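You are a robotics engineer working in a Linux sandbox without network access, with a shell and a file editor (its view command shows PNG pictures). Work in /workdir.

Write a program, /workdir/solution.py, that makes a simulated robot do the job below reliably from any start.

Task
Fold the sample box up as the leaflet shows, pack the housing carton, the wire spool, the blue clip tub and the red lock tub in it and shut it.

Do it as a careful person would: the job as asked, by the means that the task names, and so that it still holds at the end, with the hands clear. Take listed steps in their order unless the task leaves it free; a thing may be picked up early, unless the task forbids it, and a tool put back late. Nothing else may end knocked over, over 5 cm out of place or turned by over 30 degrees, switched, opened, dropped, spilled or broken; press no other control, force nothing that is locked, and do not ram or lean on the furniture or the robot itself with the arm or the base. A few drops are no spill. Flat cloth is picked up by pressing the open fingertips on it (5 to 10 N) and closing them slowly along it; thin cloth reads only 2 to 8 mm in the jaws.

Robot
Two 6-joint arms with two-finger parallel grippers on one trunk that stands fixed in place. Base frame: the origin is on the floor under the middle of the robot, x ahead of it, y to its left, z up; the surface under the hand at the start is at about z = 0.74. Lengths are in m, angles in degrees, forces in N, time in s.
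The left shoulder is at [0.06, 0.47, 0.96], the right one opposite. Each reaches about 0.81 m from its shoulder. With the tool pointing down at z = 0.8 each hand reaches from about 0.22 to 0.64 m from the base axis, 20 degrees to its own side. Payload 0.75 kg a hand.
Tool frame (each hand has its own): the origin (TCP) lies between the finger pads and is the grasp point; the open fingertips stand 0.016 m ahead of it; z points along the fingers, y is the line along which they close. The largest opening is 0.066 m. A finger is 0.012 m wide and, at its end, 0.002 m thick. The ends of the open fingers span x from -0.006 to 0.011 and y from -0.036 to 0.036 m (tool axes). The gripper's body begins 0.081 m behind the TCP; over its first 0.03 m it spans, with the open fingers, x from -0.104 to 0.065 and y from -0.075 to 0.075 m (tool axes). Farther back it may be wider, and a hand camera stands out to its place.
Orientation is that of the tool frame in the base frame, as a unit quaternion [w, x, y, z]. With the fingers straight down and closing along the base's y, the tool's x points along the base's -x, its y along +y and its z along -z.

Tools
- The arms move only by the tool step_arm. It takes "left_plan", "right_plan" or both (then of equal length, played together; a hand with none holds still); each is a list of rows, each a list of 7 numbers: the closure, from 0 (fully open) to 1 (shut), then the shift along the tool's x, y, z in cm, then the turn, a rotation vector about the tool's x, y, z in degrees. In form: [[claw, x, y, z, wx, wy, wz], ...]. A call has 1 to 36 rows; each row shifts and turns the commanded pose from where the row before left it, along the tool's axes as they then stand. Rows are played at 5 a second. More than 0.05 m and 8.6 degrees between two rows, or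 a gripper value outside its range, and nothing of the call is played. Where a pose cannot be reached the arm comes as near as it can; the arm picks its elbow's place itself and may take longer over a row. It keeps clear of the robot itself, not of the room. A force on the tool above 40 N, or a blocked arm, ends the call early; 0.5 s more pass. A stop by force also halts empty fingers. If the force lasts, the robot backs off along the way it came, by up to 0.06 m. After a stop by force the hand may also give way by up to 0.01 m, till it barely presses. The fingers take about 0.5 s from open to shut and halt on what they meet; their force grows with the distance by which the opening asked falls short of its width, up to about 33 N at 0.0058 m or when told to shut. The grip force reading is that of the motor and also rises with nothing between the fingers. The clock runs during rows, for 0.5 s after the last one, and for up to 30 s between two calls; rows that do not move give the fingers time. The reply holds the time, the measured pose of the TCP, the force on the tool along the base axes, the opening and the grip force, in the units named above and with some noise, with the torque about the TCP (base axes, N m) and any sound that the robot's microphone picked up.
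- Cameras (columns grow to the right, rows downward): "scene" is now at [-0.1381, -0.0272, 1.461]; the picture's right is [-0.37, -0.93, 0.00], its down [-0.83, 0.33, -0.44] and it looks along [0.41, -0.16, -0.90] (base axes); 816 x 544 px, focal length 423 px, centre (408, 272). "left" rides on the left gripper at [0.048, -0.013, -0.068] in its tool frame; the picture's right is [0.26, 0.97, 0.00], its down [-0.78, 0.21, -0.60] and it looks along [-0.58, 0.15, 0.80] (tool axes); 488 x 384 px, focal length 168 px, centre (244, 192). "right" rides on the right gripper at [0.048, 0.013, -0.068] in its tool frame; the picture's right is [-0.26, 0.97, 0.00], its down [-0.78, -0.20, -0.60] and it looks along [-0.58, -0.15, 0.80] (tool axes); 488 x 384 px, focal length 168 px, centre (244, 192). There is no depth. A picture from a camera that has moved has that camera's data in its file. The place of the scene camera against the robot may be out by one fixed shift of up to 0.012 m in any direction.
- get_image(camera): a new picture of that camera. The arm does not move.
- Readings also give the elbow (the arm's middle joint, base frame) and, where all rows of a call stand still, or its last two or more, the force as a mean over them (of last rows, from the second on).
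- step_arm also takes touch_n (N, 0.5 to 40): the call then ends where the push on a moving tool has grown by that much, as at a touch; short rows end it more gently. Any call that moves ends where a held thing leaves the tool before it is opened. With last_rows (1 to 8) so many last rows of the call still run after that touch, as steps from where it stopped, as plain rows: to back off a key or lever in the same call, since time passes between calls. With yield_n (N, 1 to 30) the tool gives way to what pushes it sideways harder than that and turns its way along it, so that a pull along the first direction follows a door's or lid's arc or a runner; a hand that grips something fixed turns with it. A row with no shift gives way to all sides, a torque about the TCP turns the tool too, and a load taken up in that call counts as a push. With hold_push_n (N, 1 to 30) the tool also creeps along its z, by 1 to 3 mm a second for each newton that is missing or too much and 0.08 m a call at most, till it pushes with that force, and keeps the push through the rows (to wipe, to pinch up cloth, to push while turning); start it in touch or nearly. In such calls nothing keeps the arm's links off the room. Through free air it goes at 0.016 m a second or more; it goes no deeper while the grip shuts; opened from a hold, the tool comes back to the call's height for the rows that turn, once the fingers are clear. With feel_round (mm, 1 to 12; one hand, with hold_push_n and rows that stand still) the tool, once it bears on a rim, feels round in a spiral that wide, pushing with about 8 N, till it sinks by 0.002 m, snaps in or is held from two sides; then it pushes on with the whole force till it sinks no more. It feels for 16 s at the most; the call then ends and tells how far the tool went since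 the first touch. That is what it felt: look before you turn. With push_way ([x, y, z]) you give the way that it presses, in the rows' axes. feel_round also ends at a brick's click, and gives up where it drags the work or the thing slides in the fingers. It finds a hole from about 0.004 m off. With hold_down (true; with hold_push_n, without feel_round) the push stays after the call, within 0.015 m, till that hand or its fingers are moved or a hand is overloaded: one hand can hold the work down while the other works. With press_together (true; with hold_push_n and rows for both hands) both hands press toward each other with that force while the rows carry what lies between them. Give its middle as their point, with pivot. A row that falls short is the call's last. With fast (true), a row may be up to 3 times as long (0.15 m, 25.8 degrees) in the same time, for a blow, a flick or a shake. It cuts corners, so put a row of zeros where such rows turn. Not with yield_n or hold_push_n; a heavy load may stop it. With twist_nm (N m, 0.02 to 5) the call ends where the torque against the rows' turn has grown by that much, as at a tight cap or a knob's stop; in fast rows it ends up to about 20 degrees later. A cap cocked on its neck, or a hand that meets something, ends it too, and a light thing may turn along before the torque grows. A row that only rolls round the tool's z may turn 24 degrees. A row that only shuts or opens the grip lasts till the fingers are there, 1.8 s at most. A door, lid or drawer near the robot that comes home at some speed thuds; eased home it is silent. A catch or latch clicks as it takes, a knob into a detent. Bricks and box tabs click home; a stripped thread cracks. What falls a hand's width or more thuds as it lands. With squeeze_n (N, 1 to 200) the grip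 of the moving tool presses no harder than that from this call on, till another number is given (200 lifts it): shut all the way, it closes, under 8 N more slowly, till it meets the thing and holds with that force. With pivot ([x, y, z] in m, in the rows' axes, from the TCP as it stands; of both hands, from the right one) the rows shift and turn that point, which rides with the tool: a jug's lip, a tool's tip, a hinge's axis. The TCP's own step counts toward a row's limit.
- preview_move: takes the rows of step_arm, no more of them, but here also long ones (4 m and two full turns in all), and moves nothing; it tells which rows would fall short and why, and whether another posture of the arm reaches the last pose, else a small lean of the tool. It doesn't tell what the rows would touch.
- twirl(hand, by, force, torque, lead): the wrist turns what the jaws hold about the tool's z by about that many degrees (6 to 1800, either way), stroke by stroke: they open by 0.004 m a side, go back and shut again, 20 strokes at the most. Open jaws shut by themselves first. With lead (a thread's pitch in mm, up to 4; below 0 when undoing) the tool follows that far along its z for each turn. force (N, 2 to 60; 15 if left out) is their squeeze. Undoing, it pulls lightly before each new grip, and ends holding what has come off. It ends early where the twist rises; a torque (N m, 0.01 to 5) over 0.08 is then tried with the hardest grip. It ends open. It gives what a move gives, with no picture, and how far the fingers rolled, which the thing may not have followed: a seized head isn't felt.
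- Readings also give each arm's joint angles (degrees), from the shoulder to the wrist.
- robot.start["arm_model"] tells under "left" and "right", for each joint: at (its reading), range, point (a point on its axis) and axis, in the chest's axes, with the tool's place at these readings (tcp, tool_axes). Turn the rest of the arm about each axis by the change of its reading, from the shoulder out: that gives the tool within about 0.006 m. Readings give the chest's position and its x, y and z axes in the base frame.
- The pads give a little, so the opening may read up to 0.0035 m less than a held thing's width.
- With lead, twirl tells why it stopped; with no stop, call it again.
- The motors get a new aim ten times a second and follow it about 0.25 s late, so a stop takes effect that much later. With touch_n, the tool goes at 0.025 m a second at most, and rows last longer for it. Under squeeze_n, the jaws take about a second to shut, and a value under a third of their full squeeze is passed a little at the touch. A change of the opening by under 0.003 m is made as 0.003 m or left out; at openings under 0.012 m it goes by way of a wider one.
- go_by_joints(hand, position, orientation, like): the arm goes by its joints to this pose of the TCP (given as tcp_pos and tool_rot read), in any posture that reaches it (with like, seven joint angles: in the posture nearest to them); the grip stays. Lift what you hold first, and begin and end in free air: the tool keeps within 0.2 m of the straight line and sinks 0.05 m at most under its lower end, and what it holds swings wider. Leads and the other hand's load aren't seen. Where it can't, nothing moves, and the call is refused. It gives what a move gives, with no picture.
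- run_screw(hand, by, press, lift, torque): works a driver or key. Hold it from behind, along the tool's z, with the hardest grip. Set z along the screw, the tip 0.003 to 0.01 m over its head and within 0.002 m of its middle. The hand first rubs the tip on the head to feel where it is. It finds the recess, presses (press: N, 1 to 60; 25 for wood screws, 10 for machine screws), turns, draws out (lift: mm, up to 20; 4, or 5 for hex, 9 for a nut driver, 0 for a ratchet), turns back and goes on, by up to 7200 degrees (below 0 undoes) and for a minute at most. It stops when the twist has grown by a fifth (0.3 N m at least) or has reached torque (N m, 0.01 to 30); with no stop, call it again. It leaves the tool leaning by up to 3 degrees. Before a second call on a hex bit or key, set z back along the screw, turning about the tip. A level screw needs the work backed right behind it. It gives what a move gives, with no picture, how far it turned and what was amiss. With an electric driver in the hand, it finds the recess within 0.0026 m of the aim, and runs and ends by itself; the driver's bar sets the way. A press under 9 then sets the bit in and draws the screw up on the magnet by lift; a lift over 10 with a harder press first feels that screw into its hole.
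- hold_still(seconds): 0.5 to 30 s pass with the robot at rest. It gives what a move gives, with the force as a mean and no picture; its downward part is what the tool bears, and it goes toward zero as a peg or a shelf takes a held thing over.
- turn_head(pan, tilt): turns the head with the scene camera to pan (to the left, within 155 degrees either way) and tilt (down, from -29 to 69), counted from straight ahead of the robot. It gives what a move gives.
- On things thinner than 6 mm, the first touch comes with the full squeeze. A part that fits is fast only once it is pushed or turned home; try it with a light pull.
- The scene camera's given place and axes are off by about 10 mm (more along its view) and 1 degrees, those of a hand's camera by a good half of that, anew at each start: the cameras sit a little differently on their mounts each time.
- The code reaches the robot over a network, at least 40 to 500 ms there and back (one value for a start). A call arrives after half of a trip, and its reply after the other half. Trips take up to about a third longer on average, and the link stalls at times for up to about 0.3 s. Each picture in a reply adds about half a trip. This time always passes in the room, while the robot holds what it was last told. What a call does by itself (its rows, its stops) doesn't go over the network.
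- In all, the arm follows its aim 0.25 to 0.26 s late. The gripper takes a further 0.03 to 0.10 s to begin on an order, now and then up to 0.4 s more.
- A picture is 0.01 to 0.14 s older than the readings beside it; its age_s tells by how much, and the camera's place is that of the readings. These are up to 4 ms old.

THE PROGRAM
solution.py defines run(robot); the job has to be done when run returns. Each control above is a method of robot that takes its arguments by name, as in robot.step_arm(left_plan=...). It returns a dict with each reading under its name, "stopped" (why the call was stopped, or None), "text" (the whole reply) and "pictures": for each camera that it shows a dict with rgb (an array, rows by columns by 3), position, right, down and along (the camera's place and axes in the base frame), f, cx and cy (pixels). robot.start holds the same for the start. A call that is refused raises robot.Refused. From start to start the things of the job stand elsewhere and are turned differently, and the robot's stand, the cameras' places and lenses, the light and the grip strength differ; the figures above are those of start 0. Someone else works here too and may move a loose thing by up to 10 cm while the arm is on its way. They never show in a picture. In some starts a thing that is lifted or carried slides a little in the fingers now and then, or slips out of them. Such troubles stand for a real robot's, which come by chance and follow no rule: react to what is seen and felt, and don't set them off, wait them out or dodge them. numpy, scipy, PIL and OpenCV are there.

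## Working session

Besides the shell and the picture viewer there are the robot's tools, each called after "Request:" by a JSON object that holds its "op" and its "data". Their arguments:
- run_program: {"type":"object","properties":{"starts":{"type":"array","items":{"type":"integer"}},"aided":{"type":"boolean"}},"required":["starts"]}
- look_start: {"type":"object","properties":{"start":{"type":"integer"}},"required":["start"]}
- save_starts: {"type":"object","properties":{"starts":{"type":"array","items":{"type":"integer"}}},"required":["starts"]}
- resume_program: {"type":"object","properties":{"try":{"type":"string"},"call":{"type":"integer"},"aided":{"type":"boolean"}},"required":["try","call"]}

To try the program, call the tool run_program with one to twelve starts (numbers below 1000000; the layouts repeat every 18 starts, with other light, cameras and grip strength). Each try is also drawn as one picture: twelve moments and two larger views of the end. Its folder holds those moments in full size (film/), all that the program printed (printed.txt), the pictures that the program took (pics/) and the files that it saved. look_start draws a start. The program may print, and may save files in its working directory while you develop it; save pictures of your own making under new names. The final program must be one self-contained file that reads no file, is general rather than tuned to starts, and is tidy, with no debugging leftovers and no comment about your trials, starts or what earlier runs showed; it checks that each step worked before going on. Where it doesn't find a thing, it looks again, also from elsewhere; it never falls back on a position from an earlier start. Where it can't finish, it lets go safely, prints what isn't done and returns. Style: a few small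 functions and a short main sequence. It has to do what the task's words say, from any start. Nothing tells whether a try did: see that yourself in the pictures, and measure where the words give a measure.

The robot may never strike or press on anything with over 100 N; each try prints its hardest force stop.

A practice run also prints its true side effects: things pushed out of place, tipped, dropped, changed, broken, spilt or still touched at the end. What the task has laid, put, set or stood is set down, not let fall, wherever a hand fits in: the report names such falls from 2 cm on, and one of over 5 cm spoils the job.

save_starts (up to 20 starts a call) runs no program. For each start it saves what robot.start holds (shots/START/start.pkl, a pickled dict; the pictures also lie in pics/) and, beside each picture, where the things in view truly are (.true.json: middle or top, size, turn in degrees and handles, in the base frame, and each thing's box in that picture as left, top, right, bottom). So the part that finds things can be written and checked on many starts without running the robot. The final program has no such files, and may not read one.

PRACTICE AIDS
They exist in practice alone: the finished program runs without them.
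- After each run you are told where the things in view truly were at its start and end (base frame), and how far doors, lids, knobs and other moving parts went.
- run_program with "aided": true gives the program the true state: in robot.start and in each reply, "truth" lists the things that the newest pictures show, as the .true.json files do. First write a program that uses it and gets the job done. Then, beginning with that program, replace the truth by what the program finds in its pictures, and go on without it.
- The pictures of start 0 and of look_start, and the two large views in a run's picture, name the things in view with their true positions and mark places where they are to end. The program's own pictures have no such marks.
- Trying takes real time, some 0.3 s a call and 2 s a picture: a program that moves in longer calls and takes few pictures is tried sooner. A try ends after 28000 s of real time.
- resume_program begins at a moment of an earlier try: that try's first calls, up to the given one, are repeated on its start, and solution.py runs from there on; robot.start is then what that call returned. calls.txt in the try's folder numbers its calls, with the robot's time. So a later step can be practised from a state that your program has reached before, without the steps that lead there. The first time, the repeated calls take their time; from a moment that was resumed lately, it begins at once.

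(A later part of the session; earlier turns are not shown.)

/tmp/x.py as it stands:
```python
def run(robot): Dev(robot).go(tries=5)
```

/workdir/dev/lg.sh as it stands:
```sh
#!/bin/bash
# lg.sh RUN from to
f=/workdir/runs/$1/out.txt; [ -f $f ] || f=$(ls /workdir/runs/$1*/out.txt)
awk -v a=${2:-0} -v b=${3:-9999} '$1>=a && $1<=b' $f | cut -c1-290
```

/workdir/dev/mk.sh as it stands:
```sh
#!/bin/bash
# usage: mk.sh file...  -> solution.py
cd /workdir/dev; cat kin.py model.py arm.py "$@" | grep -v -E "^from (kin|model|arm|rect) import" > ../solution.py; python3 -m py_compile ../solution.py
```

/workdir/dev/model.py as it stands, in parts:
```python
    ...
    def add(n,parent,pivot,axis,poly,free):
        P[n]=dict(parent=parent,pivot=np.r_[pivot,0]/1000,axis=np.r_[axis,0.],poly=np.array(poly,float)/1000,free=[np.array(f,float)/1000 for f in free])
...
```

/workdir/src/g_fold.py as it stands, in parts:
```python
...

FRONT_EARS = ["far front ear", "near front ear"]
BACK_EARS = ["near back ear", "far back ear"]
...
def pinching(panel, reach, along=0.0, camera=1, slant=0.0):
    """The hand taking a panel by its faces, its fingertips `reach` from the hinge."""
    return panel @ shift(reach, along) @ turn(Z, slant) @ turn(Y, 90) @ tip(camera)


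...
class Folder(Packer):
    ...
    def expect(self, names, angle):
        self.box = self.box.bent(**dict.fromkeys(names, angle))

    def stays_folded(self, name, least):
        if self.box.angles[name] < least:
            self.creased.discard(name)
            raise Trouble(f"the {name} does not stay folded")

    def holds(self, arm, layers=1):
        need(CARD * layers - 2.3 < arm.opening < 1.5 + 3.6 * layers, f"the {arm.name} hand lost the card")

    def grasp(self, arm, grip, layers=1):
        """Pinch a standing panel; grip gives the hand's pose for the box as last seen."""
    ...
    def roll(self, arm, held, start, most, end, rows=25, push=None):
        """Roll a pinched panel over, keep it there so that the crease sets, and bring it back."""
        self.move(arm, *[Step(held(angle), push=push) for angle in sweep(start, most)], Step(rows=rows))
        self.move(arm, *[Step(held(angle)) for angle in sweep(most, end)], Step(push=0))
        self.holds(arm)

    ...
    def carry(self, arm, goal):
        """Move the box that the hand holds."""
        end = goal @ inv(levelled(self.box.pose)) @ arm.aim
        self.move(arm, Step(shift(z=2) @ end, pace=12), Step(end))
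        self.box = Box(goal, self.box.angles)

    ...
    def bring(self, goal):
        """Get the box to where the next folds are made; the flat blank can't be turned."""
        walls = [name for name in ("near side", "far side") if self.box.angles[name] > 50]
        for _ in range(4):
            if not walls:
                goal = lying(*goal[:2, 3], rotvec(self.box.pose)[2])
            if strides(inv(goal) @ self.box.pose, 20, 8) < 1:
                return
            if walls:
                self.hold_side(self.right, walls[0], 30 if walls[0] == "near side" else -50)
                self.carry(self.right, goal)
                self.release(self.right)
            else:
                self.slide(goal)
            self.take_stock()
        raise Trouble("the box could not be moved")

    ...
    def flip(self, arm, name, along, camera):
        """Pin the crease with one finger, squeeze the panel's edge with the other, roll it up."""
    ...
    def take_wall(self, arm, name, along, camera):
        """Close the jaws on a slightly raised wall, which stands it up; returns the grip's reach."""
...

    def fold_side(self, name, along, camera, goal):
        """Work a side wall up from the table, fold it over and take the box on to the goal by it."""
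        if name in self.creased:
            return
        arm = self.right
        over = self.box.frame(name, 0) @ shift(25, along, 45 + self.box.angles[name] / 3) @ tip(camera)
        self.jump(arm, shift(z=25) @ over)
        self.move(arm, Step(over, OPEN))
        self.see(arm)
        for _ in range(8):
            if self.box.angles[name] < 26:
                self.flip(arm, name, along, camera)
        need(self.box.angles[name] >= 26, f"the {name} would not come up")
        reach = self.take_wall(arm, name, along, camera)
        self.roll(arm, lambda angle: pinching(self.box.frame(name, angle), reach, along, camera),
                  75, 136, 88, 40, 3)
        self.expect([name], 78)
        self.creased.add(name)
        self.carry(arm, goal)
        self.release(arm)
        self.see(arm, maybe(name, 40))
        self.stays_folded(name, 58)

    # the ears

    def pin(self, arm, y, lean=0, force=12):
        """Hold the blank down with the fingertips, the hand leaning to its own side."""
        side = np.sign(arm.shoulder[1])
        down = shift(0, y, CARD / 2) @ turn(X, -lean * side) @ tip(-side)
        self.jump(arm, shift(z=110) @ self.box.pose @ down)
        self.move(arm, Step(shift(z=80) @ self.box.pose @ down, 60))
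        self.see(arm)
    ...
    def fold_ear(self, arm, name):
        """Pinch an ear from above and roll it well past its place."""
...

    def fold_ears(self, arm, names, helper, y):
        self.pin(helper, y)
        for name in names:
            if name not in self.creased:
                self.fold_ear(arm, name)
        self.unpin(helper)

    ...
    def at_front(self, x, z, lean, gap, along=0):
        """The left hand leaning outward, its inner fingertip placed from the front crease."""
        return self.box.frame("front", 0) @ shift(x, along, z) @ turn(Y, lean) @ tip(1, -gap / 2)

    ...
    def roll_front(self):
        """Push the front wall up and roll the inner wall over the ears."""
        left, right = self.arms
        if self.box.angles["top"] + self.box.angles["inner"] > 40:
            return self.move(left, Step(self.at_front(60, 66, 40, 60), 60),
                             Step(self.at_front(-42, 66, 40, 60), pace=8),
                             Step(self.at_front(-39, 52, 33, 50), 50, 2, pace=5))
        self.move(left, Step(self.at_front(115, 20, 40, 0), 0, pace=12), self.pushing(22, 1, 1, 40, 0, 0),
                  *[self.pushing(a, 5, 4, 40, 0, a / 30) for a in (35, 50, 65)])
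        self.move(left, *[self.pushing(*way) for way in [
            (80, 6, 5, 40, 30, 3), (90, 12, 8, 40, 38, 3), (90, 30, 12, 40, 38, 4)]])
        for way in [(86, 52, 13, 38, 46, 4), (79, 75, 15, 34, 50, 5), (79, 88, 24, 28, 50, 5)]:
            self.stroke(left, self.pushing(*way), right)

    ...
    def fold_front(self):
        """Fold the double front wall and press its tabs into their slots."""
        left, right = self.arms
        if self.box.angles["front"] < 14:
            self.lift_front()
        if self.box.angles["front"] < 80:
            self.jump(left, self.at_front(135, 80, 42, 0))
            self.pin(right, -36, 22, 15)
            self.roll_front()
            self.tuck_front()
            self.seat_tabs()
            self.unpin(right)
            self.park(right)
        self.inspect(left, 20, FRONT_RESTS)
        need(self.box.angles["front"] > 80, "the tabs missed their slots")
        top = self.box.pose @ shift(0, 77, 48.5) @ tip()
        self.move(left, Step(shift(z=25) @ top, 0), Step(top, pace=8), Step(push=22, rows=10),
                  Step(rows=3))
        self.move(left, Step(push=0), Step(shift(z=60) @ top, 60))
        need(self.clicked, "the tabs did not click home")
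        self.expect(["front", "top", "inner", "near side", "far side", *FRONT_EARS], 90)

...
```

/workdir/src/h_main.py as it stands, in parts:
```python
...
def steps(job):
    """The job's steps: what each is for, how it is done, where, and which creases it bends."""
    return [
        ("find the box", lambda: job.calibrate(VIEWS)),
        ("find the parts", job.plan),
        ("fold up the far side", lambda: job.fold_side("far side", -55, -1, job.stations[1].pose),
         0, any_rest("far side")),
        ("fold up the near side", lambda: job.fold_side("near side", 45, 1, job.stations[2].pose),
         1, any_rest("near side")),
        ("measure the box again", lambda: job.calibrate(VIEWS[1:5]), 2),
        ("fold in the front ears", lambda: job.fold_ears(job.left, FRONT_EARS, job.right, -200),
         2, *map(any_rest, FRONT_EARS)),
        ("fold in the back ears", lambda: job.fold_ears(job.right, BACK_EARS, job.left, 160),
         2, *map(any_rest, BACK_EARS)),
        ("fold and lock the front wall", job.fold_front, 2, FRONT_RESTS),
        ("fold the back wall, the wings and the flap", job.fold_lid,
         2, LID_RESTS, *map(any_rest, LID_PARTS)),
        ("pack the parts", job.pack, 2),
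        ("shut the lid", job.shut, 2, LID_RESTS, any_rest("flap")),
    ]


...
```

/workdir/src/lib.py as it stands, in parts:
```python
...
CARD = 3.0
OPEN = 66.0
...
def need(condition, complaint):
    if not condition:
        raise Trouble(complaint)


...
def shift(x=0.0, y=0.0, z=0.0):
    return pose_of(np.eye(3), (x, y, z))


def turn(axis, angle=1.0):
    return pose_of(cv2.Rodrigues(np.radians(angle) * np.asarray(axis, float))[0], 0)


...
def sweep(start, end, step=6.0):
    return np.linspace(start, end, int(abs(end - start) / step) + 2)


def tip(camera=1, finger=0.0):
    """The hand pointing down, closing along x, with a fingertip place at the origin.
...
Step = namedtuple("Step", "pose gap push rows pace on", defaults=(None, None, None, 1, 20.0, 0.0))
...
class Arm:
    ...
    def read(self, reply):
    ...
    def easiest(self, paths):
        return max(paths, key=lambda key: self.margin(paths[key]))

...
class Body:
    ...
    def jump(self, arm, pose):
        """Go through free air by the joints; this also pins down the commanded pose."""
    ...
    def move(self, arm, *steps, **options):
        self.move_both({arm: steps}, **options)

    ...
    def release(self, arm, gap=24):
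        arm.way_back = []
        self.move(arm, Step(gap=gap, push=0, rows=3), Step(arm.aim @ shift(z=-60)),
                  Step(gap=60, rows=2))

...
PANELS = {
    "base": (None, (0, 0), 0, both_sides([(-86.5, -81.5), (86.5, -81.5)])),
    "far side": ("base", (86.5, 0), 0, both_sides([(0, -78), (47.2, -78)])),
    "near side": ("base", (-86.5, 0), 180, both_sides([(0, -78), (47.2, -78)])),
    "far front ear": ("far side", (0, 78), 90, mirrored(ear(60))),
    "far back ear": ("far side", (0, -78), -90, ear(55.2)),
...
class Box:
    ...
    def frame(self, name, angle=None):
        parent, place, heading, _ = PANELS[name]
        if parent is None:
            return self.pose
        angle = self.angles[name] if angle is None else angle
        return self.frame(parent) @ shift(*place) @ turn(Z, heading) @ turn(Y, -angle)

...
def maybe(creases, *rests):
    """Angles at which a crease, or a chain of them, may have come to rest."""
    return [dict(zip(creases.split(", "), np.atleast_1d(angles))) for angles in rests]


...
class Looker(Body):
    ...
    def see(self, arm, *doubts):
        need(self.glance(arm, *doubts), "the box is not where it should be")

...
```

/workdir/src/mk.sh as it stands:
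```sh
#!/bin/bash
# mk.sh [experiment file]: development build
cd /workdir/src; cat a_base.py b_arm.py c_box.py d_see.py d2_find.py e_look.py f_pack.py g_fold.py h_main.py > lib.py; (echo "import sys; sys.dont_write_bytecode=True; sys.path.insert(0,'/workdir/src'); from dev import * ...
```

Request:
{"op": "run_program", "data": {"starts": [22,10,7], "aided": true}}

```text
start 22: the program ran to its end; ended at 809 s after 352 calls; force stops 0; side effects: none; picture: runs/072_start22/film.png
truly, at the start (base frame, m): sample box middle [0.421, -0.126, 0.741], turned 159.0 degrees; housing carton middle [0.322, 0.191, 0.751], turned 9.0 degrees; sample box inside top [0.42, -0.128, 0.743], turned 159.0 degrees; wire spool middle [0.37, 0.294, 0.751], turned -61.0 degrees; blue clip tub middle [0.543, 0.116, 0.751], turned 141.0 degrees; red lock tub middle [0.508, 0.218, 0.751], turned 77.0 degrees; black lead plug middle [0.467, 0.356, 0.746], turned -90.0 degrees; black test lead middle [0.348, 0.379, 0.743]; black lead plug middle [0.467, 0.402, 0.746], turned -90.0 degrees; sample box right side middle [0.318, -0.086, 0.741], turned to 0.0 degrees (shut 90.0, open 0.0); red lead plug middle [0.467, 0.454, 0.746], turned -90.0 degrees; sample box right back ear middle [0.28, -0.184, 0.741], turned to 0.0 degrees (shut 90.0, open 0.0); sample box right front ear middle [0.358, 0.014, 0.741], turned to -0.0 degrees (shut 90.0, open 0.0); sample box inner wall middle [0.479, 0.021, 0.741], turned to 0.0 degrees (shut 90.0, open 0.0); red test lead middle [0.348, 0.477, 0.743]; red lead plug middle [0.467, 0.5, 0.746], turned -90.0 degrees
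truly, at the end (base frame, m): sample box middle [0.332, -0.032, 0.741], turned 178.0 degrees; housing carton middle [0.3, -0.001, 0.754], turned -93.0 degrees; sample box inside top [0.332, -0.034, 0.743], turned 178.0 degrees; wire spool middle [0.363, -0.002, 0.754], turned -144.0 degrees; blue clip tub middle [0.362, -0.069, 0.754], turned 84.0 degrees; red lock tub middle [0.298, -0.064, 0.754], turned 13.0 degrees; black test lead middle [0.348, 0.379, 0.743]; red test lead middle [0.348, 0.477, 0.743]; orange t-shirt middle [0.411, -0.599, 0.77], its own corners (two of the hem, then the upper outer ends) [[0.357, -0.617, 0.741], [0.369, -0.554, 0.741], [0.398, -0.503, 0.741], [0.457, -0.621, 0.745]], the middle of its top edge [0.4, -0.546, 0.771], 21% lying open; black lead plug middle [0.467, 0.402, 0.746], turned -90.0 degrees; red lead plug middle [0.467, 0.454, 0.746], turned -90.0 degrees; black lead plug middle [0.467, 0.356, 0.746], turned -90.0 degrees; red lead plug middle [0.467, 0.5, 0.746], turned -90.0 degrees; green lead plug middle [0.467, 0.552, 0.746], turned -90.0 degrees; sample box right back ear middle [0.268, -0.108, 0.765], turned to 89.4 degrees (shut 90.0, open 0.0); sample box back wall middle [0.329, -0.115, 0.765], turned to 87.3 degrees (shut 90.0, open 0.0)
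truly, parts that move: sample box right side turns from 90 (shut) to 0 (open) degrees: 0 at the start, 0 to 135.4 on the way, 89.2 at the end; sample box right back ear turns from 90 (shut) to 0 (open) degrees: 0 at the start, -1.4 to 157.3 on the way, 89.4 at the end; sample box right front ear turns from 90 (shut) to 0 (open) degrees: -0 at the start, -1.4 to 145.5 on the way, 89.6 at the end; sample box inner wall turns from 90 (shut) to 0 (open) degrees: 0 at the start, 0 to 108 on the way, 89.1 at the end; sample box back wall turns from 90 (shut) to 0 (open) degrees: -0 at the start, -2.1 to 90.5 on the way, 87.3 at the end; sample box front wall turns from 90 (shut) to 0 (open) degrees: -0 at the start, -4.2 to 94.1 on the way, 89.4 at the end; sample box wall top turns from 90 (shut) to 0 (open) degrees: -0 at the start, -0.2 to 97.3 on the way, 90.1 at the end; sample box right lid wing turns from 90 (shut) to 0 (open) degrees: 0 at the start, 0 to 148.4 on the way, 87.9 at the end
done 11 808

start 10: the program ran to its end; ended at 819 s after 384 calls; force stops 2, the hardest at 40 N; side effects: none; picture: runs/072_start10/film.png
truly, at the start (base frame, m): sample box middle [0.303, -0.068, 0.741], turned -159.0 degrees; housing carton middle [0.568, 0.179, 0.751], turned 14.0 degrees; sample box inside top [0.303, -0.07, 0.743], turned -159.0 degrees; wire spool middle [0.273, 0.174, 0.751], turned 24.0 degrees; blue clip tub middle [0.471, 0.086, 0.751], turned -83.0 degrees; red lock tub middle [0.412, 0.159, 0.751], turned 79.0 degrees; sample box left back ear middle [0.443, -0.125, 0.741], turned to 0.0 degrees (shut 90.0, open 0.0); sample box back wall middle [0.341, -0.166, 0.741], turned to -0.0 degrees (shut 90.0, open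 0.0); sample box left lid wing middle [0.472, -0.225, 0.741], turned to 0.0 degrees (shut 90.0, open 0.0); sample box lid middle [0.377, -0.259, 0.741], turned to 0.0 degrees (shut 90.0, open 0.0); sample box left side middle [0.405, -0.028, 0.741], turned to 0.0 degrees (shut 90.0, open 0.0); sample box right back ear middle [0.238, -0.205, 0.741], turned to 0.0 degrees (shut 90.0, open 0.0); leaflet middle [0.605, -0.282, 0.873], turned -96.0 degrees; sample box right lid wing middle [0.285, -0.298, 0.741], turned to 0.0 degrees (shut 90.0, open 0.0); sample box right side middle [0.2, -0.108, 0.741], turned to 0.0 degrees (shut 90.0, open 0.0); sample box lid flap middle [0.412, -0.348, 0.741], turned to 0.0 degrees (shut 90.0, open 0.0)
truly, at the end (base frame, m): sample box middle [0.345, -0.03, 0.741], turned 177.0 degrees; housing carton middle [0.374, -0.07, 0.754], turned -93.0 degrees; sample box inside top [0.345, -0.032, 0.743], turned 177.0 degrees; wire spool middle [0.378, -0.005, 0.754], turned 5.0 degrees; blue clip tub middle [0.315, 0.0, 0.754], turned -133.0 degrees; red lock tub middle [0.311, -0.063, 0.754], turned 29.0 degrees; red test lead middle [0.298, 0.427, 0.743]; black test lead middle [0.298, 0.329, 0.743]; red lead plug middle [0.417, 0.404, 0.746], turned -90.0 degrees; red lead plug middle [0.417, 0.45, 0.746], turned -90.0 degrees; black lead plug middle [0.417, 0.352, 0.746], turned -90.0 degrees; green lead plug middle [0.417, 0.502, 0.746], turned -90.0 degrees; black lead plug middle [0.417, 0.306, 0.746], turned -90.0 degrees; orange t-shirt middle [0.361, -0.649, 0.77], its own corners (two of the hem, then the upper outer ends) [[0.307, -0.667, 0.741], [0.319, -0.604, 0.741], [0.348, -0.553, 0.741], [0.407, -0.671, 0.745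]], the middle of its top edge [0.35, -0.596, 0.771], 21% lying open; sample box right back ear middle [0.28, -0.105, 0.765], turned to 89.4 degrees (shut 90.0, open 0.0); sample box back wall middle [0.34, -0.113, 0.765], turned to 87.3 degrees (shut 90.0, open 0.0)
truly, parts that move: sample box left back ear turns from 90 (shut) to 0 (open) degrees: 0 at the start, -1.6 to 154.3 on the way, 89.4 at the end; sample box back wall turns from 90 (shut) to 0 (open) degrees: -0 at the start, -1.7 to 90.5 on the way, 87.3 at the end; sample box left lid wing turns from 90 (shut) to 0 (open) degrees: 0 at the start, -0.6 to 146.1 on the way, 87.6 at the end; sample box lid turns from 90 (shut) to 0 (open) degrees: 0 at the start, -9.1 to 92.7 on the way, 92.7 at the end; sample box left side turns from 90 (shut) to 0 (open) degrees: 0 at the start, 0 to 135.6 on the way, 89.2 at the end; sample box right back ear turns from 90 (shut) to 0 (open) degrees: 0 at the start, -0.4 to 157.4 on the way, 89.4 at the end; sample box right lid wing turns from 90 (shut) to 0 (open) degrees: 0 at the start, -0.4 to 147.9 on the way, 87.7 at the end; sample box right side turns from 90 (shut) to 0 (open) degrees: 0 at the start, 0 to 134.5 on the way, 89.2 at the end
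120 fold up the near side : stopped in row 1 (right hand): the force on the tool passed its limit at 40 N (the readings are from after the stop); the commanded pose is now the measured one
241 fold and lock the front wall : stopped in row 4 (right hand): the force on the tool passed its limit at 40 N (the readings are from after the stop); the commanded pose is now the measured one
done 11 819

start 7: the program ran to its end; ended at 815 s after 365 calls; force stops 1, the hardest at 40 N; side effects: none; picture: runs/072_start7/film.png
truly, at the start (base frame, m): sample box middle [0.517, -0.185, 0.741], turned -180.0 degrees; housing carton middle [0.325, -0.167, 0.751], turned 40.0 degrees; sample box inside top [0.517, -0.187, 0.743], turned -180.0 degrees; wire spool middle [0.434, 0.085, 0.751], turned 128.0 degrees; blue clip tub middle [0.531, 0.151, 0.751], turned 6.0 degrees; red lock tub middle [0.447, 0.165, 0.751], turned 1.0 degrees; sample box right front ear middle [0.406, -0.078, 0.741], turned to -0.0 degrees (shut 90.0, open 0.0); sample box inner wall middle [0.516, -0.027, 0.741], turned to 0.0 degrees (shut 90.0, open 0.0); sample box right side middle [0.406, -0.186, 0.741], turned to 0.0 degrees (shut 90.0, open 0.0); sample box wall top middle [0.516, -0.053, 0.741], turned to -0.0 degrees (shut 90.0, open 0.0); sample box right back ear middle [0.407, -0.29, 0.741], turned to 0.0 degrees (shut 90.0, open 0.0); sample box front wall middle [0.516, -0.08, 0.741], turned to -0.0 degrees (shut 90.0, open 0.0); black test lead middle [0.348, 0.329, 0.743]; black lead plug middle [0.467, 0.306, 0.746], turned -90.0 degrees; sample box back wall middle [0.517, -0.291, 0.741], turned to -0.0 degrees (shut 90.0, open 0.0); sample box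 right lid wing middle [0.417, -0.394, 0.741], turned to 0.0 degrees (shut 90.0, open 0.0)
truly, at the end (base frame, m): sample box middle [0.341, -0.027, 0.741], turned 180.0 degrees; housing carton middle [0.539, -0.548, 0.751], turned -9.0 degrees; sample box inside top [0.341, -0.029, 0.743], turned 180.0 degrees; wire spool middle [0.512, 0.226, 0.751], turned 146.0 degrees; blue clip tub middle [0.531, 0.151, 0.751], turned 6.0 degrees; red lock tub middle [0.457, 0.18, 0.751], turned 3.0 degrees; sample box inner wall middle [0.341, 0.064, 0.795], turned to 69.9 degrees (shut 90.0, open 0.0); sample box right side middle [0.25, -0.027, 0.765], turned to 80.1 degrees (shut 90.0, open 0.0); sample box right front ear middle [0.279, 0.054, 0.77], turned to 85.0 degrees (shut 90.0, open 0.0); sample box right back ear middle [0.276, -0.105, 0.769], turned to 89.5 degrees (shut 90.0, open 0.0); sample box front wall middle [0.341, 0.069, 0.76], turned to 50.9 degrees (shut 90.0, open 0.0); sample box left front ear middle [0.403, 0.054, 0.769], turned to 83.9 degrees (shut 90.0, open 0.0); sample box left side middle [0.431, -0.028, 0.765], turned to 80.8 degrees (shut 90.0, open 0.0); sample box left back ear middle [0.404, -0.106, 0.769], turned to 89.5 degrees (shut 90.0, open 0.0); sample box back wall middle [0.34, -0.132, 0.742], turned to 0.2 degrees (shut 90.0, open 0.0); sample box right lid wing middle [0.239, -0.235, 0.742], turned to 0.2 degrees (shut 90.0, open 0.0)
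truly, parts that move: sample box right front ear turns from 90 (shut) to 0 (open) degrees: -0 at the start, -1.1 to 145.4 on the way, 85 at the end; sample box inner wall turns from 90 (shut) to 0 (open) degrees: 0 at the start, 0 to 119.3 on the way, 69.9 at the end; sample box right side turns from 90 (shut) to 0 (open) degrees: 0 at the start, 0 to 135.1 on the way, 80.1 at the end; sample box wall top turns from 90 (shut) to 0 (open) degrees: -0 at the start, -0.3 to 98.1 on the way, 23.7 at the end; sample box right back ear turns from 90 (shut) to 0 (open) degrees: 0 at the start, -1.1 to 156.3 on the way, 89.5 at the end; sample box front wall turns from 90 (shut) to 0 (open) degrees: -0 at the start, -2.4 to 94.5 on the way, 50.9 at the end; sample box back wall turns from 90 (shut) to 0 (open) degrees: -0 at the start, -4.1 to 0.5 on the way, 0.2 at the end; sample box right lid wing turns from 90 (shut) to 0 (open) degrees: 0 at the start, 0 to 0.2 on the way, 0.2 at the end
248 fold and lock the front wall : the left hand lost the card
269 fold and lock the front wall : the left hand lost the card
301 fold and lock the front wall : the tabs missed their slots
329 fold and lock the front wall : the tabs missed their slots
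365 fold and lock the front wall : the tabs missed their slots
failed 7 enough
```

```bash
cd /workdir; bash dev/lg.sh 072_start7 228 302 | cut -c1-150; grep -A1 "===== 5" -B3 runs/072_start7/out.txt | cut -c1-150
```

```text
228 lift_fro r -89,-28,22 e 1,-4,-2 g2/33 F14 ns=88 front=21 top=8 inner=7 @=335,-37,-1(0, 1)
228 lift_fro l -39,165,26 e 1,2,-3 g0/26 F15 
229 lift_fro l -7,222,60 e -1,-1,-0 g0/25 F9 nfe=85 front=25 top=1 inner=1 @=335,-37,-1
230 release r -93,-25,83 e -1,0,-1 g60/0 F8 ns=80
231 fit r s0.79 -1.8,3.9,0.3 0.2,0.0,0.0
234 pin r -3,-33,81 e -1,-1,-0 g60/0 F6 
235 fit r s0.88 -1.6,2.2,0.7 0.1,0.1,-0.1
236 pin r -1,-35,4 e 0,-1,1 g0/26 F19 
237 roll_fro l -6,115,75 e -1,-3,1 g0/25 F9 front=64 top=6 inner=5 @=336,-39,-2
238 roll_fro l -8,79,64 e -4,-3,1 g38/0 F16 fs=79 ffe=114 nfe=114 front=94 top=15 inner=12
239 roll_fro l -7,77,58 e -3,-4,5 g47/2 F14 ffe=116 nfe=118 top=26
240 roll_fro l -6,81,47 e -2,-4,3 g51/2 F16 ffe=103 nfe=102 top=45
241 roll_fro l -5,82,40 e -1,-2,5 g51/4 F15 fs=84 ns=84 ffe=106 nfe=107 front=90 top=71
242 tuck_fro l -2,69,33 e 2,1,6 g42/1 F19 fs=91 ns=92 top=88
243 tuck_fro l -2,68,37 e 2,-3,15 g36/0 F28 inner=15
244 tuck_fro l -1,67,39 e 3,-7,25 r -2,-1,-0 g31/3 F34 ffe=104 nfe=104 top=82 inner=28
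245 tuck_fro l -0,74,29 e 0,0,0 g17/4 F5 ns=90 ffe=91 nfe=91 top=98 inner=57 stopped in row 1 (left hand): the held thing left the tool; the comman
246 tuck_fro r -1,-35,3 e 1,-3,1 g0/26 F20 
247 tuck_fro l 0,74,25 e 4,-5,12 g18/8 F22 
248 tuck_fro l 0,75,25 e 4,-7,16 r -2,-1,-0 g16/28 F18 top=96 inner=63
248 TROUBLE the left hand lost the card holds<tuck_front<fold_front<attempt
248 LET GO
249 release l -3,84,67 e 1,2,-3 g60/0 F8 fs=81 ns=80 ffe=84 nfe=85 front=51 top=56 inner=34
250 let_go l -4,83,156 e 0,1,-4 g60/0 F8 
251 let_go r -0,-34,90 e 1,-3,-2 g0/26 F9 @=335,-40,-2
254 fit scene s0.66 0.7,2.1,-1.3 0.0,0.1,0.0 front=26/51 top=0/56 inner=0/34
256 fit l s0.86 0.2,2.7,0.2 0.1,-0.1,0.3
258 fit scene s0.93 0.7,2.4,-1.5 -0.1,0.2,-0.0
261 pin r 1,-35,81 e -0,-1,-0 g60/0 F6 
262 fit r s0.76 -1.3,2.5,0.4 -0.0,0.1,0.2
263 pin r -5,-35,3 e -3,-2,1 r -0,-1,2 g0/26 F23 @=336,-40,-2
264 roll_fro l -2,72,36 e 1,6,-3 g52/13 F19 front=65 top=52 inner=48
265 tuck_fro l -1,72,31 e 1,5,4 g46/26 F28 fs=83 ns=83 ffe=86 front=67 top=32 inner=78
266 tuck_fro l -1,72,24 e 2,3,3 g40/30 F18 fs=90 ns=90 ffe=88 nfe=88 front=72 top=17 inner=105
267 tuck_fro l -0,71,21 e 2,-2,8 g38/31 F21 fs=92 ns=92 ffe=93 nfe=93 front=79 top=6 inner=119
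268 tuck_fro l -0,71,21 e 2,-6,9 g38/31 F24 ffe=89 nfe=89
269 tuck_fro l -0,71,21 e 2,-10,12 r -2,-1,-0 g38/30 F25 
269 TROUBLE the left hand lost the card holds<tuck_front<fold_front<attempt
269 LET GO
270 release l -2,81,68 e 0,1,-2 g60/0 F7 fs=81 ns=80 ffe=84 nfe=85 front=51 top=24 inner=69
271 let_go l -2,82,157 e 0,2,-2 g60/0 F6 
272 let_go r -4,-34,91 e -2,0,-1 g0/26 F9 @=336,-39,-2
275 fit scene s0.90 -1.6,2.7,0.9 0.3,-0.1,0.3 top=56/24 inner=36/69
277 fit l s0.77 -0.3,2.2,0.1 0.1,-0.1,0.4 top=47/24 inner=10/69
279 fit scene s0.81 -0.2,2.9,-1.0 -0.3,0.1,-0.1 top=47/24 inner=10/69
282 pin r -0,-34,82 e -0,-1,0 g60/0 F6 
283 fit r s0.80 -1.6,2.1,0.5 0.0,0.1,0.2 top=47/24 inner=10/69
284 pin r -3,-36,3 e -2,-2,1 g0/26 F23 
285 roll_fro l -0,68,39 e 1,2,0 g50/0 F13 ffe=88 nfe=88 front=81
286 tuck_fro l -2,70,24 e 0,0,0 g42/0 F5 fs=85 ns=85 front=87 inner=88 stopped in row 3 (left hand): the held thing left the tool; the comman
287 tuck_fro r -3,-36,4 e -1,-2,2 r -1,-1,2 g0/26 F19 
288 tuck_fro l -3,68,25 e -1,2,-3 g42/0 F4 inner=86
289 tuck_fro l -6,73,14 e -4,5,-8 g36/1 F13 inner=99
290 tuck_fro l -7,74,6 e -5,2,-7 g30/1 F13 fs=87 ns=87 ffe=90 nfe=90 front=89 inner=106
291 tuck_fro l -7,78,4 e 0,0,0 g17/1 F10 inner=113 @=337,-39,-2 stopped in row 1 (left hand): the held thing left the tool; the comman
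292 tuck_fro r -3,-36,3 e -1,-2,1 r -1,-1,2 g0/26 F24 @=336,-39,-2
293 tuck_fro l -7,78,7 e -4,1,-5 g17/1 F13 @=337,-39,-2
294 tuck_fro l -6,79,7 e -3,-1,-2 g8/16 F13 inner=117
295 seat_tab l -4,84,24 e -2,1,-6 g22/2 F11 inner=114 @=336,-37,-2
296 seat_tab l -4,78,20 e 0,0,0 g27/1 F8 inner=100 @=336,-25,-2 stopped in row 16 (left hand): the force on the tool passed its limit 
296 seat_tab r -1,-52,4 e 0,0,0 g0/26 F2  stopped in row 16 (left hand): the force on the tool passed its limit 
297 release l -4,68,81 e -1,1,1 g60/0 F7 fs=81 ns=80 ffe=84 nfe=85 front=51 inner=69 @=335,-16,-2
298 unpin r 0,-62,100 e -0,-1,-3 g0/26 F8 
301 fit l s0.83 -0.4,1.6,0.7 0.3,-0.1,0.7 top=48/24 inner=57/69
301 TROUBLE the tabs missed their slots fold_front<attempt
301 LET GO
302 release l -70,-1,260 e 0,-0,-1 g60/0 F25 
302 let_go l -70,-1,260 e 0,-0,-1 g60/0 F25 
165 fit l s0.93 0.9,3.7,0.1 0.1,-0.2,0.7
167 left [-0.6 -0.1 -0.   1.4  0.7 -0.7] [ 0.4 -1.6  7.3  0.1  0.2 -0.3]
167 right [-0.2 -0.1  0.5  1.1 -0.8 -3.1] [-1.9 -2.9 -6.1 -0.1  0.1  0.5]
167 ===== 5 fold in the front ears 382
168 fit scene s0.95 -0.5,3.1,-0.2 -0.1,0.0,0.4
```

```bash
cd /workdir; bash dev/lg.sh 072_start10 113 121 | cut -c1-150; bash dev/lg.sh 072_start10 234 242 | cut -c1-150
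```

```text
113 flip r -108,-49,-0 e 1,-2,0 g46/7 F21 @=402,-73,-4
114 flip r -107,-49,5 e 1,-2,-0 g45/7 F22 ns=38
115 flip r -104,-49,10 e 1,-3,-1 r -1,-2,1 g43/7 F28 ns=54
116 flip r -100,-49,15 e 1,-3,-0 r -1,-2,2 g41/7 F30 ns=70
117 flip r -120,-49,49 e -2,-1,-2 g57/0 F15 ns=34 @=407,-72,-4
118 fit r s0.87 -2.1,-0.5,-0.1 0.1,-0.1,-0.2
119 take_wal r -109,-44,4 e 0,1,0 g42/0 F12 
120 take_wal r -110,-44,9 e 0,0,0 g26/0 F3 ns=36 @=413,-71,-5 stopped in row 1 (right hand): the force on the tool passed its limit 
120 TROUBLE stopped in row 1 (right hand): the force on the tool passed its limit at 40 N (the readings are from after the stop); the commanded pose i
120 LET GO
121 release r -125,-47,61 e -3,-2,-7 g60/0 F9 ns=34
234 roll_fro l -6,76,47 e -3,-4,4 g52/3 F13 ffe=104 nfe=104 top=48
235 roll_fro l -6,81,35 e -3,0,2 g52/3 F16 fs=88 ns=88 ffe=102 nfe=102 front=85 top=86
236 tuck_fro l -2,66,32 e 2,2,6 g42/1 F24 fs=92 ns=92 ffe=99 nfe=100 top=93 @=344,-37,-2
237 tuck_fro l -2,67,34 e 2,-1,13 g37/3 F30 top=85 inner=28 @=344,-38,-2
238 tuck_fro l -5,74,8 e -1,2,-5 g30/1 F15 fs=90 ns=90 ffe=90 nfe=90 front=89 top=96 inner=62
239 tuck_fro l -5,73,9 e -2,-3,-3 g21/16 F25 top=89 inner=73 @=343,-37,-2
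240 tuck_fro l -6,79,9 e -2,-0,1 g8/19 F16 fs=88 ns=88 top=72 inner=108 @=344,-37,-2
241 seat_tab l -2,80,8 e 0,0,0 g22/0 F13 top=78 inner=101 @=344,-32,-2 stopped in row 4 (right hand): the force on the tool passed its limit 
241 TROUBLE stopped in row 4 (right hand): the force on the tool passed its limit at 40 N (the readings are from after the stop); the commanded pose i
241 LET GO
242 release l -5,77,66 e -2,-2,-2 g60/0 F7 
```

```bash
cd /workdir/src; cp g_fold.py old/g_fold_072.py; python3 - <<'P'
def sub(f,a,b):
    s=open(f).read(); assert s.count(a)==1,(f,a,s.count(a)); open(f,'w').write(s.replace(a,b))
s=open('g_fold.py').read()
a=s.index('    def fold_side('); b=s.index('    # the ears')
s=s[:a]+'''    def raise_side(self, arm, name, along, camera):
        """Work a side wall up from the table till it stands."""
        over = self.box.frame(name, 0) @ shift(25, along, 45 + self.box.angles[name] / 3) @ tip(camera)
        self.jump(arm, shift(z=25) @ over)
        self.move(arm, Step(over, OPEN))
        self.see(arm)
        for _ in range(8):
            if self.box.angles[name] < 26:
                self.flip(arm, name, along, camera)
        need(self.box.angles[name] >= 26, f"the {name} would not come up")
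        reach = self.take_wall(arm, name, along, camera)
        self.roll(arm, lambda angle: pinching(self.box.frame(name, angle), reach, along, camera),
                  75, 136, 88, 8, 3)
        self.expect([name], 74)
        self.release(arm)
        self.see(arm, maybe(name, 40))
        self.stays_folded(name, 58)

    def crease_side(self, arm, name, along, camera):
        """Roll a side wall over by its rim; the upper finger presses it on, so that it stays square."""
        def held(angle):
            return pinching(self.box.frame(name, angle), 36, along, camera)

        def pressing(angle):
            place = self.box.frame(name, angle) @ shift(36, along, -CARD / 2)
            return Step(place @ turn(Y, angle - 40) @ tip(camera, 6.5), 13, 3, pace=4)

        self.grasp(arm, lambda: held(82))
        self.move(arm, *[Step(held(angle), push=2) for angle in sweep(88, 130)], pressing(130),
                  pressing(144), pressing(157), Step(rows=25))
        self.move(arm, pressing(144), pressing(130), Step(held(130), 0, 2, rows=2), Step(rows=2),
                  *[Step(held(angle)) for angle in sweep(130, 88)], Step(push=0))
        self.holds(arm)
        self.expect([name], 88)

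    def fold_side(self, name, along, camera, goal):
        """Fold a side wall up and take the box on to the goal by it."""
        arm = self.right
        if self.box.angles[name] < 58:
            self.raise_side(arm, name, along, camera)
        if name not in self.creased:
            self.crease_side(arm, name, along, camera)
            self.creased.add(name)
            self.carry(arm, goal)
            self.release(arm)
            self.see(arm, maybe(name, 70))
            self.stays_folded(name, 75)

'''+s[b:]
open('g_fold.py','w').write(s)
sub('g_fold.py','''            return self.move(left, Step(self.at_front(60, 66, 40, 60), 60),
                             Step(self.at_front(-42, 66, 40, 60), pace=8),
                             Step(self.at_front(-39, 52, 33, 50), 50, 2, pace=5))
''','''            self.move(left, Step(self.at_front(60, 76, 43, OPEN), OPEN),
                      Step(self.at_front(-47, 76, 43, OPEN), pace=8),
                      Step(self.at_front(-40, 53, 33, 50), 50, 2, pace=5))
            return need(left.opening < 54, "the inner wall is caught on the ears")
''')
P
bash mk.sh /tmp/x.py; cd ../dev; timeout 500 python3 dry2.py 7 2>&1 | tail -2; echo "def run(robot): Dev(robot).go(until=8,tries=3)" > /tmp/y.py; bash ../src/mk.sh /tmp/y.py
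```

```text
done 11 0
7 745 s lrlt0 lws0 rhc0 lbct12 lrlt12 rhc0 lws0 | cpu 13
```

Request:
{"op": "run_program", "data": {"starts": [7], "aided": true}}

```text
start 7: the program ran to its end; ended at 372 s after 165 calls; force stops 0; side effects: none; picture: runs/073_start7/film.png
truly, at the start (base frame, m): sample box middle [0.517, -0.185, 0.741], turned -180.0 degrees; housing carton middle [0.325, -0.167, 0.751], turned 40.0 degrees; sample box inside top [0.517, -0.187, 0.743], turned -180.0 degrees; wire spool middle [0.434, 0.085, 0.751], turned 128.0 degrees; blue clip tub middle [0.531, 0.151, 0.751], turned 6.0 degrees; red lock tub middle [0.447, 0.165, 0.751], turned 1.0 degrees; sample box right front ear middle [0.406, -0.078, 0.741], turned to -0.0 degrees (shut 90.0, open 0.0); sample box inner wall middle [0.516, -0.027, 0.741], turned to 0.0 degrees (shut 90.0, open 0.0); sample box right side middle [0.406, -0.186, 0.741], turned to 0.0 degrees (shut 90.0, open 0.0); sample box wall top middle [0.516, -0.053, 0.741], turned to -0.0 degrees (shut 90.0, open 0.0); sample box right back ear middle [0.407, -0.29, 0.741], turned to 0.0 degrees (shut 90.0, open 0.0); sample box front wall middle [0.516, -0.08, 0.741], turned to -0.0 degrees (shut 90.0, open 0.0); black test lead middle [0.348, 0.329, 0.743]; black lead plug middle [0.467, 0.306, 0.746], turned -90.0 degrees; sample box back wall middle [0.517, -0.291, 0.741], turned to -0.0 degrees (shut 90.0, open 0.0); sample box right lid wing middle [0.417, -0.394, 0.741], turned to 0.0 degrees (shut 90.0, open 0.0)
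truly, at the end (base frame, m): sample box middle [0.397, -0.145, 0.742], turned 179.0 degrees; housing carton middle [0.538, -0.548, 0.751], turned -9.0 degrees; sample box inside top [0.397, -0.147, 0.743], turned 179.0 degrees; wire spool middle [0.512, 0.225, 0.751], turned 145.0 degrees; blue clip tub middle [0.531, 0.151, 0.751], turned 6.0 degrees; red lock tub middle [0.457, 0.18, 0.751], turned 3.0 degrees; sample box left side middle [0.49, -0.147, 0.764], turned to 73.6 degrees (shut 90.0, open 0.0); sample box left back ear middle [0.488, -0.252, 0.764], turned to -0.9 degrees (shut 90.0, open 0.0); sample box back wall middle [0.395, -0.25, 0.742], turned to -0.2 degrees (shut 90.0, open 0.0); sample box left front ear middle [0.493, -0.04, 0.764], turned to -0.7 degrees (shut 90.0, open 0.0); sample box left lid wing middle [0.492, -0.356, 0.742], turned to 0.1 degrees (shut 90.0, open 0.0); sample box lid middle [0.392, -0.35, 0.741], turned to 0.1 degrees (shut 90.0, open 0.0); sample box front wall middle [0.4, -0.04, 0.742], turned to -0.0 degrees (shut 90.0, open 0.0); sample box wall top middle [0.4, -0.013, 0.741], turned to 0.0 degrees (shut 90.0, open 0.0); sample box right side middle [0.287, -0.142, 0.742], turned to 1.2 degrees (shut 90.0, open 0.0); sample box right back ear middle [0.285, -0.247, 0.742], turned to 0.8 degrees (shut 90.0, open 0.0)
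truly, parts that move: sample box right front ear turns from 90 (shut) to 0 (open) degrees: -0 at the start, -0 to 0.6 on the way, 0.5 at the end; sample box inner wall turns from 90 (shut) to 0 (open) degrees: 0 at the start, 0 to 0 on the way, 0 at the end; sample box right side turns from 90 (shut) to 0 (open) degrees: 0 at the start, 0 to 1.2 on the way, 1.2 at the end; sample box wall top turns from 90 (shut) to 0 (open) degrees: -0 at the start, -0 to -0 on the way, 0 at the end; sample box right back ear turns from 90 (shut) to 0 (open) degrees: 0 at the start, 0 to 0.8 on the way, 0.8 at the end; sample box front wall turns from 90 (shut) to 0 (open) degrees: -0 at the start, -0 to 0.7 on the way, -0 at the end; sample box back wall turns from 90 (shut) to 0 (open) degrees: -0 at the start, -1 to 0.4 on the way, -0.2 at the end; sample box right lid wing turns from 90 (shut) to 0 (open) degrees: 0 at the start, 0 to 0.5 on the way, 0.5 at the end
113 fold up the far side : the far side does not stay folded
139 fold up the far side : the far side does not stay folded
165 fold up the far side : the far side does not stay folded
failed 2 enough
```

```bash
cd /workdir; grep -h "crease_s\|carry\|roll_fro\|tuck\|seat\|TROUB\|release.*[nf]s=" runs/073*/out.txt | cut -c1-150
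```

```text
102 release r 91,-51,77 e -1,-3,-0 g60/0 F7 fs=74 @=347,-156,-1
109 crease_s r 79,-52,9 e -3,-2,-3 g13/1 F6 fs=118 @=316,-156,-2
110 crease_s r 86,-52,35 e -0,-1,-2 g2/33 F16 fs=81 @=349,-156,-1(16, 7)
111 carry r 86,-54,33 e -1,-2,-3 g2/33 F10 @=399,-145,-0(14, 7)
112 release r 93,-52,95 e -0,-2,-2 g60/0 F8 fs=74 @=396,-146,-1
113 TROUBLE the far side does not stay folded fold_side<<lambda><attempt
126 carry r 87,-48,21 e 1,-1,-3 g2/33 F16 fs=88 @=352,-153,-1
127 release r 93,-49,83 e 0,-2,-1 g60/0 F7 fs=74 @=348,-153,-1
135 crease_s r 82,-52,10 e -2,-3,-2 g13/1 F5 fs=114 @=314,-153,-3
136 crease_s r 86,-52,35 e -0,-1,-2 g2/33 F16 fs=81 @=350,-154,-1(16, 7)
137 carry r 86,-52,33 e -2,-1,-3 g2/33 F18 @=399,-145,-1(14, 7)
138 release r 94,-51,96 e -1,-2,-1 g60/0 F7 fs=74 @=395,-146,-1
139 TROUBLE the far side does not stay folded fold_side<<lambda><attempt
152 carry r 87,-47,22 e 1,-1,-3 g2/32 F16 fs=88 @=352,-154,-1
153 release r 93,-46,83 e 1,-1,-1 g60/0 F7 fs=74 @=348,-154,-1
161 crease_s r 80,-52,9 e -2,-3,-3 g13/1 F5 fs=116 @=316,-155,-2
162 crease_s r 86,-52,35 e -0,-1,-2 g2/33 F15 fs=80 @=350,-155,-1(16, 7)
163 carry r 86,-52,34 e -0,-2,-3 g2/34 F19 @=400,-145,-1(16, 7)
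164 release r 94,-53,97 e 1,-2,0 g60/0 F9 fs=74 @=397,-145,-1
165 TROUBLE the far side does not stay folded fold_side<<lambda><attempt
```

```bash
cd /workdir; ls runs/071_start22/film | head -20; python3 -c "
import cv2,numpy as np,glob
a=cv2.imread('start0/pics/000_scene.png'); 
f=sorted(glob.glob('runs/071_start22/film/*'))
print([ (x.split('/')[-1],cv2.imread(x).shape) for x in f if x.endswith('png')][:20])
g=lambda im:(255*(im/255.)**.5).astype('u1')
p=sorted(glob.glob('runs/071_start22/pics/*scene.png'))
A=cv2.resize(g(a[0:190,200:560]),None,fx=3,fy=3,interpolation=cv2.INTER_CUBIC)
b=cv2.imread(p[-3]); B=cv2.resize(g(b[20:230,456:816]),None,fx=3,fy=3,interpolation=cv2.INTER_CUBIC)
cv2.imwrite('v/a.png',np.vstack([A,B]))"
```

```text
00_0s.png
01_43s.png
02_78s.png
03_138s.png
04_220s.png
05_287s.png
06_442s.png
07_530s.png
08_649s.png
09_756s.png
10_813s.png
11_861s.png
[('00_0s.png', (400, 640, 3)), ('01_43s.png', (400, 640, 3)), ('02_78s.png', (400, 640, 3)), ('03_138s.png', (400, 640, 3)), ('04_220s.png', (400, 640, 3)), ('05_287s.png', (400, 640, 3)), ('06_442s.png', (400, 640, 3)), ('07_530s.png', (400, 640, 3)), ('08_649s.png', (400, 640, 3)), ('09_756s.png', (400, 640, 3)), ('10_813s.png', (400, 640, 3)), ('11_861s.png', (400, 640, 3))]
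```

View /workdir/v/a.png

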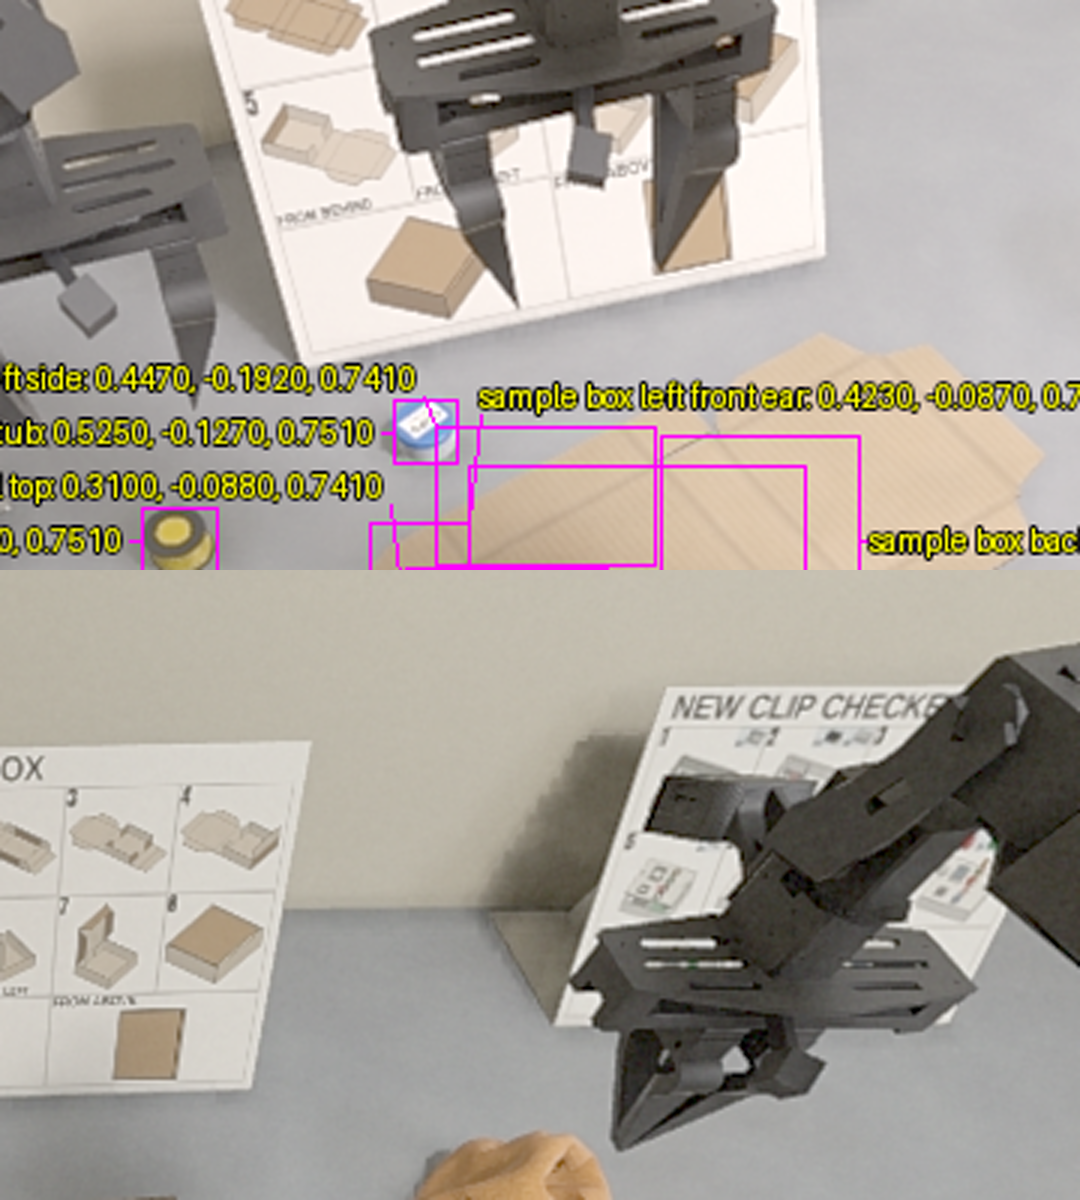

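```bash
cd /workdir/src; python3 - <<'P'
def sub(f,a,b):
    s=open(f).read(); assert s.count(a)==1,(f,a,s.count(a)); open(f,'w').write(s.replace(a,b))
s=open('g_fold.py').read()
a=s.index('    def raise_side('); b=s.index('    # the ears')
s=s[:a]+'''    def fold_side(self, name, along, camera, goal):
        """Work a side wall up from the table, fold it over and take the box on to the goal by it."""
        if self.box.angles[name] > 58:
            return
        arm = self.right
        over = self.box.frame(name, 0) @ shift(25, along, 45 + self.box.angles[name] / 3) @ tip(camera)
        self.jump(arm, shift(z=25) @ over)
        self.move(arm, Step(over, OPEN))
        self.see(arm)
        for _ in range(8):
            if self.box.angles[name] < 26:
                self.flip(arm, name, along, camera)
        need(self.box.angles[name] >= 26, f"the {name} would not come up")
        reach = self.take_wall(arm, name, along, camera)
        self.roll(arm, lambda angle: pinching(self.box.frame(name, angle), reach, along, camera),
                  75, 136, 88, 20, 3)
        self.expect([name], 76)
        self.carry(arm, goal)
        self.release(arm)
        self.see(arm, maybe(name, 40))
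        self.stays_folded(name, 58)

    def square_side(self, arm, name):
        """Roll a side wall over by its rim; the upper finger presses it on, so that it stays square."""
        along = -25 * np.sign(PANELS[name][1][0])

        def held(angle, camera):
            return pinching(self.box.frame(name, angle), 36, along, camera)

        def pressing(angle):
            place = self.box.frame(name, angle) @ shift(36, along, -CARD / 2)
            return Step(place @ turn(Y, angle - 40) @ tip(camera, 6.5), 13, 3, pace=4)

        camera = arm.easiest({c: [held(86, c), held(130, c)] for c in (1, -1)})
        self.grasp(arm, lambda: held(86, camera))
        self.move(arm, *[Step(held(angle, camera), push=2) for angle in sweep(88, 130)],
                  pressing(130), pressing(144), pressing(157), Step(rows=25))
        self.move(arm, pressing(144), pressing(130), Step(held(130, camera), 0, 2, rows=2), Step(rows=2),
                  *[Step(held(angle, camera)) for angle in sweep(130, 88)], Step(push=0))
        self.holds(arm)
        self.expect([name], 88)
        self.creased.add(name)
        self.release(arm)
        self.see(arm, maybe(name, 70))
        self.stays_folded(name, 75)

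'''+s[b:]
open('g_fold.py','w').write(s)
sub('g_fold.py','''    def fold_ears(self, arm, names, helper, y):
''','''    def fold_pinned(self, arm, names, helper, y):
        """Make the folds that are still to be made while the helper pins the blank."""
''')
sub('g_fold.py','''                self.fold_ear(arm, name)
        self.unpin''','''                (self.square_side if name in SIDES else self.fold_ear)(arm, name)
        self.unpin''')
sub('g_fold.py','FRONT_EARS = [','SIDES = ["near side", "far side"]\nFRONT_EARS = [')
sub('g_fold.py','for name in ("near side", "far side") if','for name in SIDES if')
sub('g_fold.py','"near side", "far side", *FRONT_EARS]','*SIDES, *FRONT_EARS]')
s=open('h_main.py').read()
a=s.index('        ("fold in the front ears"'); b=s.index('        ("fold and lock')
s=s[:a]+'''        ("square the sides and fold in the back ears",
         lambda: job.fold_pinned(job.right, SIDES + BACK_EARS, job.left, 160), 2, *map(any_rest, BACK_EARS)),
        ("fold in the front ears", lambda: job.fold_pinned(job.left, FRONT_EARS, job.right, -200),
         2, *map(any_rest, FRONT_EARS)),
'''+s[b:]
open('h_main.py','w').write(s)
P
bash mk.sh /tmp/y.py; cd ../dev; timeout 500 python3 dry2.py 7 2>&1 | tail -2;  bash ../src/mk.sh /tmp/y.py
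```

```text
done 11 0
7 750 s lrlt0 lws0 rhc0 lbct12 lrlt12 rhc0 lws0 | cpu 14
```

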